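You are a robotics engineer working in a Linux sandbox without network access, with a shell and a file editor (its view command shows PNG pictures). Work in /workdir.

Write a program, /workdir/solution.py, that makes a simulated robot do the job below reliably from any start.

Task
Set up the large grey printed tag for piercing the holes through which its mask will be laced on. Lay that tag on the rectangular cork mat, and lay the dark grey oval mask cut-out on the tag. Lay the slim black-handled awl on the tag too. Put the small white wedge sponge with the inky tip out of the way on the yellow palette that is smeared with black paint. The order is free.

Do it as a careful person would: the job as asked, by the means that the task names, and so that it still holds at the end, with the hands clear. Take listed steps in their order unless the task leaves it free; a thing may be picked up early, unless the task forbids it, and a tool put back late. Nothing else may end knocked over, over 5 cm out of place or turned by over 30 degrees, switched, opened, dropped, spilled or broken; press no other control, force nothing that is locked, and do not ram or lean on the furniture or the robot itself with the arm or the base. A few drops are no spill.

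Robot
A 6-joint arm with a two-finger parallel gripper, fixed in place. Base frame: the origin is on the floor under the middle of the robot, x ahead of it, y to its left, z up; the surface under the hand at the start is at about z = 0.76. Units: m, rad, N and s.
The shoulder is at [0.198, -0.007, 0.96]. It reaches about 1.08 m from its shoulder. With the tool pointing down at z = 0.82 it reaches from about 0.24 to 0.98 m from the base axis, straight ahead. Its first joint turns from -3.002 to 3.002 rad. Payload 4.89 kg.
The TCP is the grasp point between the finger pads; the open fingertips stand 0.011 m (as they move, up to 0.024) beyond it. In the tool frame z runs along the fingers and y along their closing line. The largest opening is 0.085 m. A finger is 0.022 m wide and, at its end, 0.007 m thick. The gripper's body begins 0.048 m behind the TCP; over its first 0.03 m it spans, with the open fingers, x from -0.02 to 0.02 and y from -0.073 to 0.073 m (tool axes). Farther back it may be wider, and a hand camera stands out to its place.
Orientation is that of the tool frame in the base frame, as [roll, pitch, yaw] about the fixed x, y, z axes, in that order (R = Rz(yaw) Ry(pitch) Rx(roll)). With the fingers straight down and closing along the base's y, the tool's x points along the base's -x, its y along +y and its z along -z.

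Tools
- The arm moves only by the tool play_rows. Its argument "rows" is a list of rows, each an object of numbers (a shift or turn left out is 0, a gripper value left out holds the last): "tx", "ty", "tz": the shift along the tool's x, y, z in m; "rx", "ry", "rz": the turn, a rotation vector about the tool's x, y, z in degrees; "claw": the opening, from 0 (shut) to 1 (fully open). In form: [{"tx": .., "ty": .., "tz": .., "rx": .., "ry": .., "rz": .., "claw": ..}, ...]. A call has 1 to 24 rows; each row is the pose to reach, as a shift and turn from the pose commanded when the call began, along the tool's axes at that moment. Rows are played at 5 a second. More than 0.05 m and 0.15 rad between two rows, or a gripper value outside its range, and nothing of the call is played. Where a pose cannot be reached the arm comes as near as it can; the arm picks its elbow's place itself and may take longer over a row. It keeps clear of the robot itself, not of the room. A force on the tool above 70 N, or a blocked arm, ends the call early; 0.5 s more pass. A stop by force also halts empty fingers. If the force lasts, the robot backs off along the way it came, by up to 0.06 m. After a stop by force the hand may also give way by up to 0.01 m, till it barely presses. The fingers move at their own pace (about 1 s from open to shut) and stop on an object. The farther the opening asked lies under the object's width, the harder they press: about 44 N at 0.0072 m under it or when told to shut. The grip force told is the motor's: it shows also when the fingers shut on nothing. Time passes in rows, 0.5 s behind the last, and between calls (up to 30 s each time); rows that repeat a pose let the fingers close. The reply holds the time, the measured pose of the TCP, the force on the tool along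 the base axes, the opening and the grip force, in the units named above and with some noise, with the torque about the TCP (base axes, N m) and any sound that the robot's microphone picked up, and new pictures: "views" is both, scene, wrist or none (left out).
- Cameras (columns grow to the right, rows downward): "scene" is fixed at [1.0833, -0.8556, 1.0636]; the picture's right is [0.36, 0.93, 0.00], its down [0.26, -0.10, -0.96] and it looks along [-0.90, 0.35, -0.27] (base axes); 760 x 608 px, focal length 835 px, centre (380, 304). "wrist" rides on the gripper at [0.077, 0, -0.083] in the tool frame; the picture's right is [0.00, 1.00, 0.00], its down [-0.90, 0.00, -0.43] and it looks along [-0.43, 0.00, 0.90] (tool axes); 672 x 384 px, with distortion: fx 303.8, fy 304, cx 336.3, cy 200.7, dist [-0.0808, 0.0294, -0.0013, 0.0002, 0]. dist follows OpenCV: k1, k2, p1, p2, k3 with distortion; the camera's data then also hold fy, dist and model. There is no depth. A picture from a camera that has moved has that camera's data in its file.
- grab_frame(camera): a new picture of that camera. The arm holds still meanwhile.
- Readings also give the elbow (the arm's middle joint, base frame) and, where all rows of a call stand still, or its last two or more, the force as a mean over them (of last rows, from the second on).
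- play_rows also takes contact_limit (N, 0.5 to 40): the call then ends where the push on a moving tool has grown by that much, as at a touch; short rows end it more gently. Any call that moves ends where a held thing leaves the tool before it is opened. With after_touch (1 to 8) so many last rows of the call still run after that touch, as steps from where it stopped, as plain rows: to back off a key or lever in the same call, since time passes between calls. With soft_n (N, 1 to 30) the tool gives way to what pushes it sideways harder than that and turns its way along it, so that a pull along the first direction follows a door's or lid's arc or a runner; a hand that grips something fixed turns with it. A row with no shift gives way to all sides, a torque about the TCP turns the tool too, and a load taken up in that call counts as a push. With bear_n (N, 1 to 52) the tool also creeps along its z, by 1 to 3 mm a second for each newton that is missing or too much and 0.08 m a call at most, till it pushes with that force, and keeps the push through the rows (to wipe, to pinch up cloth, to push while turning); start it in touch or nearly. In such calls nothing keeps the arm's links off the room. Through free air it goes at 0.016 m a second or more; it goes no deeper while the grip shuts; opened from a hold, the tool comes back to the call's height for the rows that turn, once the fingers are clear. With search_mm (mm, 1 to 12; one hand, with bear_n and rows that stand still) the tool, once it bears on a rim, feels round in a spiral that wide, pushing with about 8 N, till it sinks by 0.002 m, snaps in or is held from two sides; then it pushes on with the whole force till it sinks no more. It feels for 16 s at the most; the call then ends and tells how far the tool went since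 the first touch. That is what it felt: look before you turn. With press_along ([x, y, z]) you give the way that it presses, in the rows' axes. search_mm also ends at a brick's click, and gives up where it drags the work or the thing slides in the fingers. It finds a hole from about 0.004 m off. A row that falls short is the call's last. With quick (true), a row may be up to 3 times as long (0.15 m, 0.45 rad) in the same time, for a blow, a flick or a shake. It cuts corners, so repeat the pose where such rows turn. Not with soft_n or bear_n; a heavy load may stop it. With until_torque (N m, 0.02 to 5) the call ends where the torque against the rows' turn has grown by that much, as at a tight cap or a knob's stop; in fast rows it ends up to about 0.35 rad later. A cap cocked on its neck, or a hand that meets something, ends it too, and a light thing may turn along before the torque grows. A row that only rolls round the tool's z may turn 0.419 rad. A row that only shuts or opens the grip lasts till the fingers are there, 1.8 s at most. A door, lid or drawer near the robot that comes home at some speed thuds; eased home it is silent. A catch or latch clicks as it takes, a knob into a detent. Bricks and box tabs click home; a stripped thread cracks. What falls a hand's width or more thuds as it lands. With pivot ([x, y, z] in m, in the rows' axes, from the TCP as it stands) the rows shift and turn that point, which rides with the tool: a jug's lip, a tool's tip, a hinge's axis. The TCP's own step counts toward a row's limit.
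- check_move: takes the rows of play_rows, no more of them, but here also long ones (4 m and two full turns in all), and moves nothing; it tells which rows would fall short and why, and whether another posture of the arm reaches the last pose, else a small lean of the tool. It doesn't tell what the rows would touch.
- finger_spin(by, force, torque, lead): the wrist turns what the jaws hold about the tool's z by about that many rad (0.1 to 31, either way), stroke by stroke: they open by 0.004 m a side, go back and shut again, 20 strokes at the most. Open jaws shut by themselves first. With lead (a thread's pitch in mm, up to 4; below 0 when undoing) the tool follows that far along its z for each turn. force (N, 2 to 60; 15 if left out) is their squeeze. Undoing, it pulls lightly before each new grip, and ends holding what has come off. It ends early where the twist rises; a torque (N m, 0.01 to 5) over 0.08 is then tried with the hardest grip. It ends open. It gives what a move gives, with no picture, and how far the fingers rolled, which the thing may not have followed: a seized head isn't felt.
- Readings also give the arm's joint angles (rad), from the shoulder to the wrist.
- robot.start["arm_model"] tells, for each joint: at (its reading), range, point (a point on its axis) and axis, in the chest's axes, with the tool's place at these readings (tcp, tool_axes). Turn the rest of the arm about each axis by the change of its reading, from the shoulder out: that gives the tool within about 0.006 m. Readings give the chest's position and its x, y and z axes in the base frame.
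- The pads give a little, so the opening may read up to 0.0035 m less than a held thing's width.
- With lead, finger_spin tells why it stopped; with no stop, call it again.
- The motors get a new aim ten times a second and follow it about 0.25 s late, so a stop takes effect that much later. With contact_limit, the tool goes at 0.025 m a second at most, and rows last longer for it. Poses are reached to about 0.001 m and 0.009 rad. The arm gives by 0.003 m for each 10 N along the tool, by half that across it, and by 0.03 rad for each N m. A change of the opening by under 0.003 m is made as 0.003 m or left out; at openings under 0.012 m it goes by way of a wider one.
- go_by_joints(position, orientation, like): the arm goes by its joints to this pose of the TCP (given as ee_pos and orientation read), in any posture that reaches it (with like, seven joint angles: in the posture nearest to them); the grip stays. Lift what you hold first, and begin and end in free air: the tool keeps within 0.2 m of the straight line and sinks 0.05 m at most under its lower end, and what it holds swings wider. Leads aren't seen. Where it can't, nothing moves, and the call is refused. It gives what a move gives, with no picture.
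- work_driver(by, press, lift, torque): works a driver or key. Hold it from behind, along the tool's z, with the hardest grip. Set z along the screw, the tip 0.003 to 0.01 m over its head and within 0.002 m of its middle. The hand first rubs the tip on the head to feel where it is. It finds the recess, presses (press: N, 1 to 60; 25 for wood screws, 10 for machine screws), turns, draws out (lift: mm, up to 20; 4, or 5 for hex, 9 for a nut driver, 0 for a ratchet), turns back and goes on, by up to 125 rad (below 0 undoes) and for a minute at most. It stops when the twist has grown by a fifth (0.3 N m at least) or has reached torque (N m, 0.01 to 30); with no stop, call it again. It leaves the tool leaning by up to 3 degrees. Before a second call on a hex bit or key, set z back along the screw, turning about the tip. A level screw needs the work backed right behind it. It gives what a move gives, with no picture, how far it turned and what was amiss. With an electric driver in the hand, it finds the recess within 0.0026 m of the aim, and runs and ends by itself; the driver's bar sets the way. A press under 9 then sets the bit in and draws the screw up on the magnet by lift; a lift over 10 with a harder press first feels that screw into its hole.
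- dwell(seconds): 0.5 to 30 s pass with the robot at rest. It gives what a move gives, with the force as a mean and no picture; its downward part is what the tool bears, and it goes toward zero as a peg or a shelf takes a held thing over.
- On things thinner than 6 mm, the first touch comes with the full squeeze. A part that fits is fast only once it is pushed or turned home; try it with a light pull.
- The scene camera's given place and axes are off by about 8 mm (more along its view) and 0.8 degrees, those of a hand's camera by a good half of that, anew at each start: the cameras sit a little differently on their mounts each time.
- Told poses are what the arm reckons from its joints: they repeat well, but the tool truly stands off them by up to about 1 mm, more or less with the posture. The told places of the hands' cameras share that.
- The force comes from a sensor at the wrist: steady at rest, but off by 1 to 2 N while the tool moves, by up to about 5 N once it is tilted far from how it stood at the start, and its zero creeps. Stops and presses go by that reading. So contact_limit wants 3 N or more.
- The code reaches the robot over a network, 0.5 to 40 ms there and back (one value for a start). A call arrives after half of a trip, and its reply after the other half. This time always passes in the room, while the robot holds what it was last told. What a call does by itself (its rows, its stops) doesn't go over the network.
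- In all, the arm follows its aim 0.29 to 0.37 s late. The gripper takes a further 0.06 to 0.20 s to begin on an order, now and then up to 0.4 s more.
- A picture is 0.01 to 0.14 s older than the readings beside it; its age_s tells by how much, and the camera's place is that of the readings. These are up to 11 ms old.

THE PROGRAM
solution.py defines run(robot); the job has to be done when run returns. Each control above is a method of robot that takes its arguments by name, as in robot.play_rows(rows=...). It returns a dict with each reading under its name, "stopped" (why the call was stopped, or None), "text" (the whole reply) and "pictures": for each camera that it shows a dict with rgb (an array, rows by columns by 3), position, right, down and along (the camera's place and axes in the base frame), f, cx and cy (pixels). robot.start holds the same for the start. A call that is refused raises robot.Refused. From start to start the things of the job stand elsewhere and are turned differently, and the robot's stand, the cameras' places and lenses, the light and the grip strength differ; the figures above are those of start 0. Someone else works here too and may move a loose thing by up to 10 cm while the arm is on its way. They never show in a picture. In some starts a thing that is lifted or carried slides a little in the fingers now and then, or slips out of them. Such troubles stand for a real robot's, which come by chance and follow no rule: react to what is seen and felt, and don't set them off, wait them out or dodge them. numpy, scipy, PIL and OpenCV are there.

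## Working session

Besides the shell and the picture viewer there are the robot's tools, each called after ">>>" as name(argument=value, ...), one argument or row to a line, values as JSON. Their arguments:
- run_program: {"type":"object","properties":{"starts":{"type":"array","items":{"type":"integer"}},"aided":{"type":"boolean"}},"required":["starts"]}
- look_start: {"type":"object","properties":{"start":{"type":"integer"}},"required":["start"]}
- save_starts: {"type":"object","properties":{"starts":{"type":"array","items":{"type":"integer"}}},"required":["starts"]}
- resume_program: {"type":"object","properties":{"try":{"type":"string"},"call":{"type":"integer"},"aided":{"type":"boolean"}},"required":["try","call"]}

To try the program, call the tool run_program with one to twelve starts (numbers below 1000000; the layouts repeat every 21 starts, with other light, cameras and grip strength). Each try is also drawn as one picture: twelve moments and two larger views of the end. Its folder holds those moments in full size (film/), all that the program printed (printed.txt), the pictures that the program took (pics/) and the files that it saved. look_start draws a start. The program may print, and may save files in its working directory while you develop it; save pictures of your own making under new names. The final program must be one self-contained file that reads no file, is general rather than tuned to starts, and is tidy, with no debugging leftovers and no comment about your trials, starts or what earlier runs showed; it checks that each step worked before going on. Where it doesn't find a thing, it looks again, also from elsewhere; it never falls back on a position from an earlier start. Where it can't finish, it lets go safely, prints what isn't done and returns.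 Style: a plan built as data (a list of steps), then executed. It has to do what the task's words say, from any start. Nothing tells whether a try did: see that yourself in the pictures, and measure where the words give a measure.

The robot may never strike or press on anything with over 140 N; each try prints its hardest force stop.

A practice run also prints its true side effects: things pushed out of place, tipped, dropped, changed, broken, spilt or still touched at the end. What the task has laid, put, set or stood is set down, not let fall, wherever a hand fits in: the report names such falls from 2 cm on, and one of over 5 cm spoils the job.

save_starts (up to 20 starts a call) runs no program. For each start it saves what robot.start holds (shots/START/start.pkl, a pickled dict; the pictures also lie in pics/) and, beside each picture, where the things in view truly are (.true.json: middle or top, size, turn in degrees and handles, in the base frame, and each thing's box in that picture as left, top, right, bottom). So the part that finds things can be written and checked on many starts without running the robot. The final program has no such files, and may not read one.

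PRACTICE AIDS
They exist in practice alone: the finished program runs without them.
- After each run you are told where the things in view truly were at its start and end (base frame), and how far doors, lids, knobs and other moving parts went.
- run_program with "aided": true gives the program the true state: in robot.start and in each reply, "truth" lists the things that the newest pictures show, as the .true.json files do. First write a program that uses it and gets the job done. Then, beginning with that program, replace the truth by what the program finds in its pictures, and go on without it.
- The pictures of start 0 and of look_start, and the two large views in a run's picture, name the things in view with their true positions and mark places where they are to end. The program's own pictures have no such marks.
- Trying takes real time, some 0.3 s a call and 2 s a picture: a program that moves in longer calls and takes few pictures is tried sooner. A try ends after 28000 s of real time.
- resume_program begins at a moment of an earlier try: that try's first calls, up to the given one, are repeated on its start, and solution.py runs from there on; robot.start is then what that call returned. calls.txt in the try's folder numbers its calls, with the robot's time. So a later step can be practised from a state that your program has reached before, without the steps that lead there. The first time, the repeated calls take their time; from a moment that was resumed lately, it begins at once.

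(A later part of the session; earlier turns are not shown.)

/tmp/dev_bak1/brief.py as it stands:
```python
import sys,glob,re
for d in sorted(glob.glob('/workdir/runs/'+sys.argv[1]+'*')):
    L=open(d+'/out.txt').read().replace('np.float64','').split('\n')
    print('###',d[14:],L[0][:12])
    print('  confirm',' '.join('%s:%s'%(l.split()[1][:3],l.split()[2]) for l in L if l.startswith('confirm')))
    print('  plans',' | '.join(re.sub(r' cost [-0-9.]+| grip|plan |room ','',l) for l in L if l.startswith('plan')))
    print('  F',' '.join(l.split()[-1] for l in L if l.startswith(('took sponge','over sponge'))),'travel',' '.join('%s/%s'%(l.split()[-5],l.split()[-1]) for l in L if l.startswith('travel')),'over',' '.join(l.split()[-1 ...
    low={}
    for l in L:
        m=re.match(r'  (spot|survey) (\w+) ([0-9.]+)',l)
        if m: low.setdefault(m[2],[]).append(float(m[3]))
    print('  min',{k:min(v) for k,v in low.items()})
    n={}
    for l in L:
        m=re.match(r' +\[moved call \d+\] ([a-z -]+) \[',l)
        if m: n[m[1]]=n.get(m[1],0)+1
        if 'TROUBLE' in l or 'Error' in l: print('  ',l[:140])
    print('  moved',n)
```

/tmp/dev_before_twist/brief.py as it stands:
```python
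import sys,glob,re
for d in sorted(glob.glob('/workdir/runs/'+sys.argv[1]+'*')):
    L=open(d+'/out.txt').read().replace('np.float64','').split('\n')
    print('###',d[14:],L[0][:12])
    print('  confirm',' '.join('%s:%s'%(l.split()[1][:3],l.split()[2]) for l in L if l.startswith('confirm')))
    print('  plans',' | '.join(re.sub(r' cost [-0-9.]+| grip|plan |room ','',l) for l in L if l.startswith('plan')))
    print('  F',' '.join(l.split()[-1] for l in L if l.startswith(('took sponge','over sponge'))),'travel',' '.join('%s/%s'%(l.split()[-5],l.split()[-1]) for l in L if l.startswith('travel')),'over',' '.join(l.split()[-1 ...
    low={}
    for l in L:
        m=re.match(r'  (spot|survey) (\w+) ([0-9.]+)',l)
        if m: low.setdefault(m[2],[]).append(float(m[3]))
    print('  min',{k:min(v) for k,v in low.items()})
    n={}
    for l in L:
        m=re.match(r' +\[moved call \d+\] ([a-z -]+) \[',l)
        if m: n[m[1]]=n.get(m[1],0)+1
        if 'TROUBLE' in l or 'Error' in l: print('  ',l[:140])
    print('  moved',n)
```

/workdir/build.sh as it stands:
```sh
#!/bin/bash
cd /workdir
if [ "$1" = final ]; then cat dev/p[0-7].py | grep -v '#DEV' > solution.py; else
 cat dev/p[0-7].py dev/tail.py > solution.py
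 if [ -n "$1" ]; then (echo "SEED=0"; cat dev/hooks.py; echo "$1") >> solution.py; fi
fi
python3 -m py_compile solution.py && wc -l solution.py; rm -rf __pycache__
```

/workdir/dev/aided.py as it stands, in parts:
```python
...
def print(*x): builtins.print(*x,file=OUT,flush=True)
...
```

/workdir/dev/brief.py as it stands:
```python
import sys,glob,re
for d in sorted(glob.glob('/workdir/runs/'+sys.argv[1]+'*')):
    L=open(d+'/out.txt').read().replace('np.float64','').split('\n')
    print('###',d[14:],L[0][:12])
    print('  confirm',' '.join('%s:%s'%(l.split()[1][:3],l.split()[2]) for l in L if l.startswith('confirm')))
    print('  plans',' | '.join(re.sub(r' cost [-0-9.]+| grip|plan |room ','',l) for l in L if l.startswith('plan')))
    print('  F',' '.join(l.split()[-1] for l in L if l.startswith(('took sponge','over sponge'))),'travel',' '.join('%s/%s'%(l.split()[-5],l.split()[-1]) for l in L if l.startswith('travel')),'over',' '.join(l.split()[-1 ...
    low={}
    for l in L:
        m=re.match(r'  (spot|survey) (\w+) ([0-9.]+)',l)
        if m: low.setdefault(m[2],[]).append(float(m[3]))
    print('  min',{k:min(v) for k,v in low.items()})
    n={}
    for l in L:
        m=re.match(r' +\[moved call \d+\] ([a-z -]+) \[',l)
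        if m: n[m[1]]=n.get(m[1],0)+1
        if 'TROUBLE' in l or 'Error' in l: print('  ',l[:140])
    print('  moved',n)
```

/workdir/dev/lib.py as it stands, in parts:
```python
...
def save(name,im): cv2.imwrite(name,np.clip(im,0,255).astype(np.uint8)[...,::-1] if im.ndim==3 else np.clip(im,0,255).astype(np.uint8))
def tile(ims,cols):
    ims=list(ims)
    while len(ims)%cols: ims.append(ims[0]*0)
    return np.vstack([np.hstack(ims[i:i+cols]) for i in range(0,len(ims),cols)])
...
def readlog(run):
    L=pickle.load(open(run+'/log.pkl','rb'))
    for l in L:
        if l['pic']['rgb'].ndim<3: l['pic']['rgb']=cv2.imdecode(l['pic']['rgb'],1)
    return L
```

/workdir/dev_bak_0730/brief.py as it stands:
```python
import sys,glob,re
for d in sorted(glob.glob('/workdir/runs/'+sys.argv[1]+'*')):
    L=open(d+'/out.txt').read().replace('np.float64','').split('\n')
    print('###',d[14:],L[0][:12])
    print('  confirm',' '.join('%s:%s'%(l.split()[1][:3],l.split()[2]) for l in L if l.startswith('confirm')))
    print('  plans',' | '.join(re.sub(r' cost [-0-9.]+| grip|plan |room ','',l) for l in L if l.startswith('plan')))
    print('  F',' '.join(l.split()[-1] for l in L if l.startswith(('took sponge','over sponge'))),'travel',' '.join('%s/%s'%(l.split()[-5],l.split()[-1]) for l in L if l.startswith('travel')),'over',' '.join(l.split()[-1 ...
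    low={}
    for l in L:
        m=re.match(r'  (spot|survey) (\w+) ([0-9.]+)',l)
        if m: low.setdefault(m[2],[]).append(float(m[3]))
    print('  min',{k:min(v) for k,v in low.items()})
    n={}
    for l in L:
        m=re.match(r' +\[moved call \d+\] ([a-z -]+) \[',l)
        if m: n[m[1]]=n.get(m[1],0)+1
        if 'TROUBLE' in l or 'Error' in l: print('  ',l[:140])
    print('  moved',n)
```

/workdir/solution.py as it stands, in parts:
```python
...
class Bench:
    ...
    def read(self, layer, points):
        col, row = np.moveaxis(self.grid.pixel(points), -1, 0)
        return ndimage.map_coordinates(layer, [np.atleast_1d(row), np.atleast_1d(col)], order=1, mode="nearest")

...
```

```bash
cd /workdir; python3 dev/brief.py 047; cat runs/047*/printed.txt | head; ./build.sh final; awk 'length>120' solution.py; grep -n -i -E 'dev|truth|EXCL|open\(|pickle|start [0-9]|trial|debug' solution.py; python3 -m pyflakes solution.py 2>&1 | head
```

```text
### 047_start173 table 0.7601
  confirm tag:0.96 tag:0.95 tag:0.78 mat:0.77 mas:0.57 tag:0.86 awl:0.76 tag:0.67 spo:0.95 pal:0.88
  plans tag 0.0140 bite 223 -0.049 -1 lay -45 | mask 0.0128 bite 315 0 -1 lay -132 | awl 0.0140 | sponge 0.0140
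  F 0.6 0.8 travel 0.00/0.025 0.00/0.023 0.10/0.029 0.02/0.011 over -0.0074 -0.0153 -0.0056 -0.0194 -0.0077 -0.0153 -0.0068 -0.019
  min {'mat': 0.71, 'palette': 0.54, 'tag': 0.68, 'mask': 0.74, 'awl': 0.52, 'sponge': 0.46}
  moved {'printed tag': 4, 'mask cut-out': 2, 'awl': 2, 'wedge sponge': 2}
### 047_start175 table 0.7604
  confirm awl:0.89 tag:0.98 tag:0.96 tag:0.79 mat:0.73 mas:0.53 tag:0.86 awl:0.85 tag:0.74 spo:0.91 pal:0.86
  plans awl 0.0140 | tag 0.0140 bite 223 -0.049 -1 lay -45 | mask 0.0122 bite 315 0 -1 lay -134 | awl 0.0140 | sponge 0.0105
  F 0.2 1.9 travel 0.00/0.025 0.00/0.022 0.02/0.018 0.02/0.008 over -0.0079 -0.0132 -0.0112 -0.0221 -0.009 -0.0135 -0.0087 -0.0221
  min {'mat': 0.85, 'palette': 0.6, 'tag': 0.74, 'mask': 0.84, 'awl': 0.75, 'sponge': 0.53}
   TROUBLE stopped in row 6: the force on the tool changed by as much as was asked; the commanded pose now lies on the row's line, as far along
  moved {'awl': 3, 'printed tag': 4, 'mask cut-out': 2, 'wedge sponge': 2}
### 047_start176 table 0.7596
  confirm awl:0.92 tag:0.95 tag:0.96 tag:0.84 mat:0.84 mas:0.89 tag:0.93 awl:0.67 awl:0.82 tag:0.7 spo:0.4 pal:0.54
  plans awl 0.0140 | tag 0.0140 bite 223 -0.049 -1 lay -45 | mask 0.0131 bite 315 0 1 lay 30 | awl 0.0140 | awl 0.0140 | sponge 0.0124
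  F 0.9 1.0 travel 0.00/0.025 0.00/0.025 0.00/0.022 0.04/0.023 0.04/0.018 0.02/0.016 over -0.0095 -0.0172 -0.0097 -0.023 -0.0071 -0.0171 -0.01 -0.023
  min {'mat': 0.79, 'palette': 0.54, 'tag': 0.75, 'mask': 0.86, 'awl': 0.74, 'sponge': 0.57}
   TROUBLE stopped in row 11: the held thing left the tool; the commanded pose is now the measured one
  moved {'awl': 4, 'printed tag': 4, 'mask cut-out': 2, 'thread spool': 1, 'wedge sponge': 2}
### 047_start177 table 0.7598
  confirm tag:0.94 tag:0.97 tag:0.81 mat:0.74 mas:0.87 tag:0.89 awl:0.77 tag:0.72 spo:0.38 pal:0.47
  plans tag 0.0140 bite 223 -0.049 -1 lay -45 | mask 0.0123 bite 315 0 1 lay 29 | awl 0.0140 | sponge 0.0128
  F 1.3 1.1 travel 0.00/0.021 0.00/0.025 0.04/0.028 0.00/0.014 over -0.0058 -0.0154 -0.0085 -0.0231 -0.0034 -0.0156 -0.0081 -0.0231
  min {'mat': 0.78, 'palette': 0.61, 'tag': 0.78, 'mask': 0.88, 'awl': 0.75, 'sponge': 0.61}
  moved {'printed tag': 4, 'mask cut-out': 2, 'awl': 2, 'wedge sponge': 2}
### 047_start178 table 0.7591
  confirm awl:0.88 tag:0.98 tag:0.96 tag:0.84 mat:0.76 mas:0.9 tag:0.93 awl:0.91 tag:0.61 spo:0.95 pal:0.86
  plans awl 0.0140 | tag 0.0140 bite 225 -0.049 -1 lay -45 | mask 0.0113 bite 315 0 1 lay 30 | awl 0.0140 | sponge 0.0135
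  F 1.0 1.2 travel 0.00/0.025 0.00/0.025 0.00/0.024 0.02/0.027 0.02/0.009 over -0.0103 -0.0169 -0.0097 -0.0229 -0.0092 -0.0172 -0.0097 -0.0229
  min {'mat': 0.82, 'palette': 0.67, 'tag': 0.74, 'mask': 0.85, 'awl': 0.81, 'sponge': 0.53}
  moved {'printed tag': 5, 'awl': 3, 'mask cut-out': 2, 'wedge sponge': 2}
### 047_start180 table 0.7599
  confirm tag:0.96 tag:0.98 tag:0.82 mat:0.75 mas:0.55 tag:0.89 awl:0.7 tag:0.67 spo:0.95 pal:0.84
  plans tag 0.0140 bite 223 -0.049 -1 lay -45 | mask 0.0126 bite 315 0 -1 lay -134 | awl 0.0140 | sponge 0.0140
  F 1.1 0.6 travel 0.00/0.021 0.00/0.024 0.04/0.027 0.02/0.014 over -0.0084 -0.0147 -0.0093 -0.0216 -0.0079 -0.0147 -0.0086 -0.0216
  min {'mat': 0.82, 'palette': 0.43, 'tag': 0.73, 'mask': 0.7, 'awl': 0.62, 'sponge': 0.58}
  moved {'printed tag': 4, 'mask cut-out': 2, 'awl': 2, 'wedge sponge': 2}
### 047_start181 table 0.7600
  confirm tag:0.97 tag:0.96 tag:0.8 mat:0.86 mas:0.53 tag:0.92 awl:0.86 tag:0.69 spo:0.95 pal:0.91
  plans tag 0.0140 bite 223 -0.049 -1 lay -45 | mask 0.0115 bite 315 0 -1 lay -120 | awl 0.0140 | sponge 0.0140
  F 0.9 0.8 travel 0.00/0.025 0.00/0.023 0.00/0.028 0.02/0.010 over -0.0106 -0.0174 -0.0104 -0.0204 -0.0095 -0.017 -0.0103 -0.0205
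  min {'mat': 0.85, 'palette': 0.47, 'tag': 0.71, 'mask': 0.79, 'awl': 0.83, 'sponge': 0.57}
  moved {'printed tag': 4, 'mask cut-out': 2, 'awl': 2, 'wedge sponge': 2}
### 047_start182 table 0.7603
  confirm awl:0.92 tag:0.96 tag:0.97 tag:0.67 mat:0.83 mas:0.53 tag:0.9 awl:0.88 tag:0.75 spo:0.94 pal:0.85
  plans awl 0.0140 | tag 0.0140 bite 223 -0.049 -1 lay -45 | mask 0.0108 bite 315 0 -1 lay -134 | awl 0.0140 | sponge 0.0140
  F 0.8 0.9 travel 0.00/0.025 0.00/0.025 0.00/0.022 0.02/0.029 0.08/0.017 over -0.0093 -0.0143 -0.0089 -0.0223 -0.0087 -0.0143 -0.0094 -0.0224
  min {'mat': 0.83, 'palette': 0.53, 'tag': 0.73, 'mask': 0.88, 'awl': 0.8, 'sponge': 0.6}
  moved {'awl': 3, 'printed tag': 4, 'mask cut-out': 2, 'wedge sponge': 2}
1638 solution.py
python3.13: No module named pyflakes
```

View /workdir/runs/047_start175/film.png

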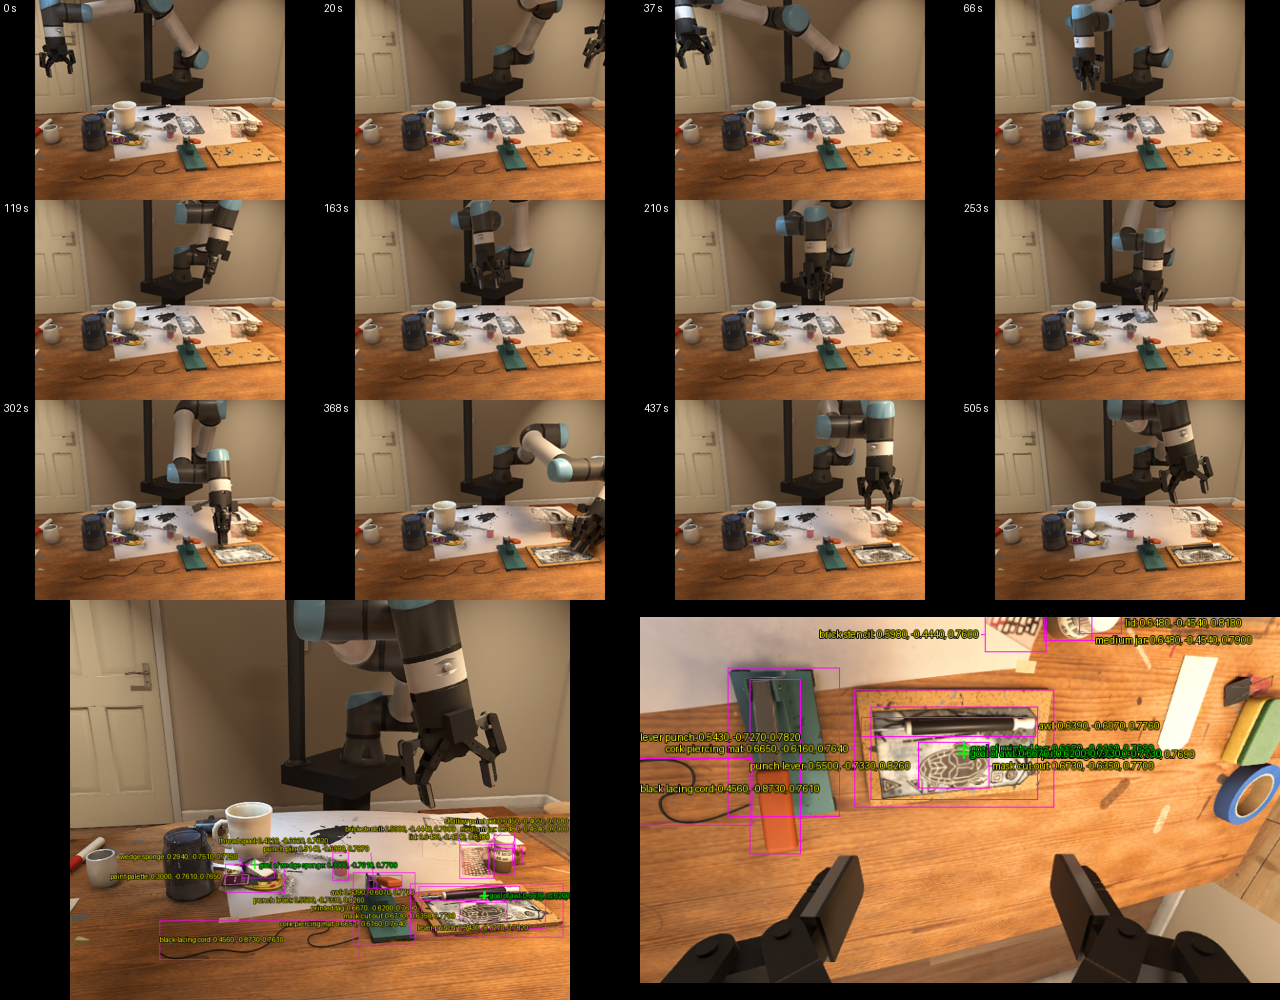

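```bash
cd /workdir; grep -v '^  pic' runs/047_start175/out.txt | sed -n 8,40p | cut -c1-170; python3 - <<'E'
import ast,re
src=open('/workdir/solution.py').read(); t=ast.parse(src)
names=set()
for n in ast.walk(t):
    if isinstance(n,(ast.FunctionDef,ast.ClassDef)): names.add(n.name)
    if isinstance(n,ast.Name) and isinstance(n.ctx,ast.Store): names.add(n.id)
    if isinstance(n,ast.Attribute) and isinstance(n.ctx,ast.Store): names.add(n.attr)
    if isinstance(n,ast.alias): names.add((n.asname or n.name).split('.')[-1])
print([n for n in names if len(re.findall(r'\b'+n+r'\b',src))<2])
E
grep -n '#' solution.py | grep -v -- '-----'
```

```text
== lay the tag on the mat  t=74.3
  spot mat 0.85 [ 0.6655 -0.6161  0.7604] 45 err 1mm
  spot tag 0.86 [ 0.4203 -0.5173  0.7604] 133 err 0mm
  spot tag 0.86 [ 0.4203 -0.5173  0.7604] 133 err 0mm
slide cost 1.0 effort 1.0 to [ 0.279 -0.369] twist 0 stretches 2 F 3.5
  spot awl 0.88 [ 0.1947 -0.4533  0.7604] -121 err 10mm
  spot awl 0.88 [ 0.1947 -0.4533  0.7604] -121 err 10mm
plan awl room 0.0140 cost 0.0051 grip cost 0.0000
confirm awl 0.89
TROUBLE stopped in row 6: the force on the tool changed by as much as was asked; the commanded pose now lies on the row's line, as far along as the tool got
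     [moved call 60] awl [ 0.189 -0.462  0.767] -> [ 0.136 -0.504  0.767] -127.0 27
  spot mat 0.85 [ 0.6639 -0.6169  0.7604] 45 err 2mm
  spot tag 0.85 [ 0.4203 -0.5173  0.7604] 133 err 0mm
  spot tag 0.85 [ 0.4203 -0.5173  0.7604] 133 err 0mm
slide cost 1.0 effort 1.0 to [ 0.279 -0.369] twist 0 stretches 2 F 3.5
  spot awl 0.83 [ 0.1407 -0.4968  0.7604] -125 err 9mm
  spot sponge 0.76 [ 0.2237 -0.5873  0.7604] -14 err 6mm
confirm tag 0.98
   push F -0.1 z 0.7842
   push F 3.6 z 0.7843
   push F 2.3 z 0.7842
     [moved call 78] printed tag [ 0.42  -0.517  0.761] -> [ 0.35  -0.442  0.761] -137.0 0
  spot tag 0.82 [ 0.3505 -0.4426  0.7604] 133 err 1mm
slide cost 0.5 effort 0.5 to [ 0.278 -0.366] twist 0 stretches 1 F 3.5
  spot awl 0.86 [ 0.1422 -0.4968  0.7604] -126 err 9mm
  spot sponge 0.62 [ 0.2222 -0.5874  0.7604] -14 err 8mm
confirm tag 0.96
   push F 0.7 z 0.7843
   push F 3.6 z 0.7842
   push F 3.2 z 0.7841
     [moved call 91] printed tag [ 0.35  -0.442  0.761] -> [ 0.278 -0.365  0.761] -137.0 0
  spot tag 0.84 [ 0.2781 -0.366   0.7604] 133 err 1mm
plan tag room 0.0140 cost 0.0025 bite 223 -0.049 -1 lay -45
['__str__']
19:TABLE_GUESS = 0.76       # refined by touch
416:    rise: float          # height of its visible outline over what it lies on
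417:    period: float        # turn after which it looks the same
518:MAST_ANGLE = -1.85       # turned farther than this, the first joint brings the arm against the robot's mast
519:PLATE_REACH, PLATE_DEPTH = 0.3, 0.085    # a wrist this near and this far under the shoulder meets the base plate
1326:    goals: object        # yields (cost, place) for the thing
1327:    core: float          # share of the thing's outline that has to lie over the support
```

```bash
cd /workdir; sed -n 52,63p runs/047_start175/calls.txt | cut -c1-420; cat > /tmp/a.py <<'E'
exec(open('/workdir/dev/lib.py').read())
L=readlog('/workdir/runs/047_start175')
ims=[]
for l in L[19:24]:
    t=[x for x in l['truth'] if x['name']=='awl']
    print(l['call'],l['pos'].round(3),l['opening'],t and {k:t[0][k] for k in t[0] if k not in('name','box')})
    ims.append(l['pic']['rgb'])
save('/tmp/a.png',tile(ims[1:],2))
E
python3 /tmp/a.py
```

```text
52 150.6 s grab_frame
53 151.8 s play_rows
54 153.6 s play_rows
55 154.7 s play_rows
56 156.7 s play_rows
57 162.8 s play_rows
58 168.8 s play_rows
59 170.2 s play_rows
60 170.3 s grab_frame
61 178.2 s play_rows
62 178.2 s grab_frame
63 187.9 s play_rows
48 [ 0.469 -0.489  0.96 ] 0.085 {'centre': [0.189, -0.462, 0.767], 'size': [0.176, 0.014, 0.014], 'yaw': -121.0, 'tilt': 0, 'foot_top_z': [0.76, 0.774]}
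50 [ 0.25  -0.454  0.959] 0.085 {'centre': [0.189, -0.462, 0.767], 'size': [0.176, 0.014, 0.014], 'yaw': -121.0, 'tilt': 0, 'foot_top_z': [0.76, 0.774]}
52 [ 0.195 -0.454  0.857] 0.03 {'centre': [0.189, -0.462, 0.767], 'size': [0.176, 0.014, 0.014], 'yaw': -121.0, 'tilt': 0, 'foot_top_z': [0.76, 0.774]}
60 [ 0.582 -0.617  0.962] 0.085 {'centre': [0.136, -0.504, 0.767], 'size': [0.176, 0.014, 0.014], 'yaw': -127.0, 'tilt': 27, 'foot_top_z': [0.758, 0.777]}
62 [ 0.372 -0.545  0.96 ] 0.085 {'centre': [0.136, -0.504, 0.767], 'size': [0.176, 0.014, 0.014], 'yaw': -127.0, 'tilt': 27, 'foot_top_z': [0.758, 0.777]}
```

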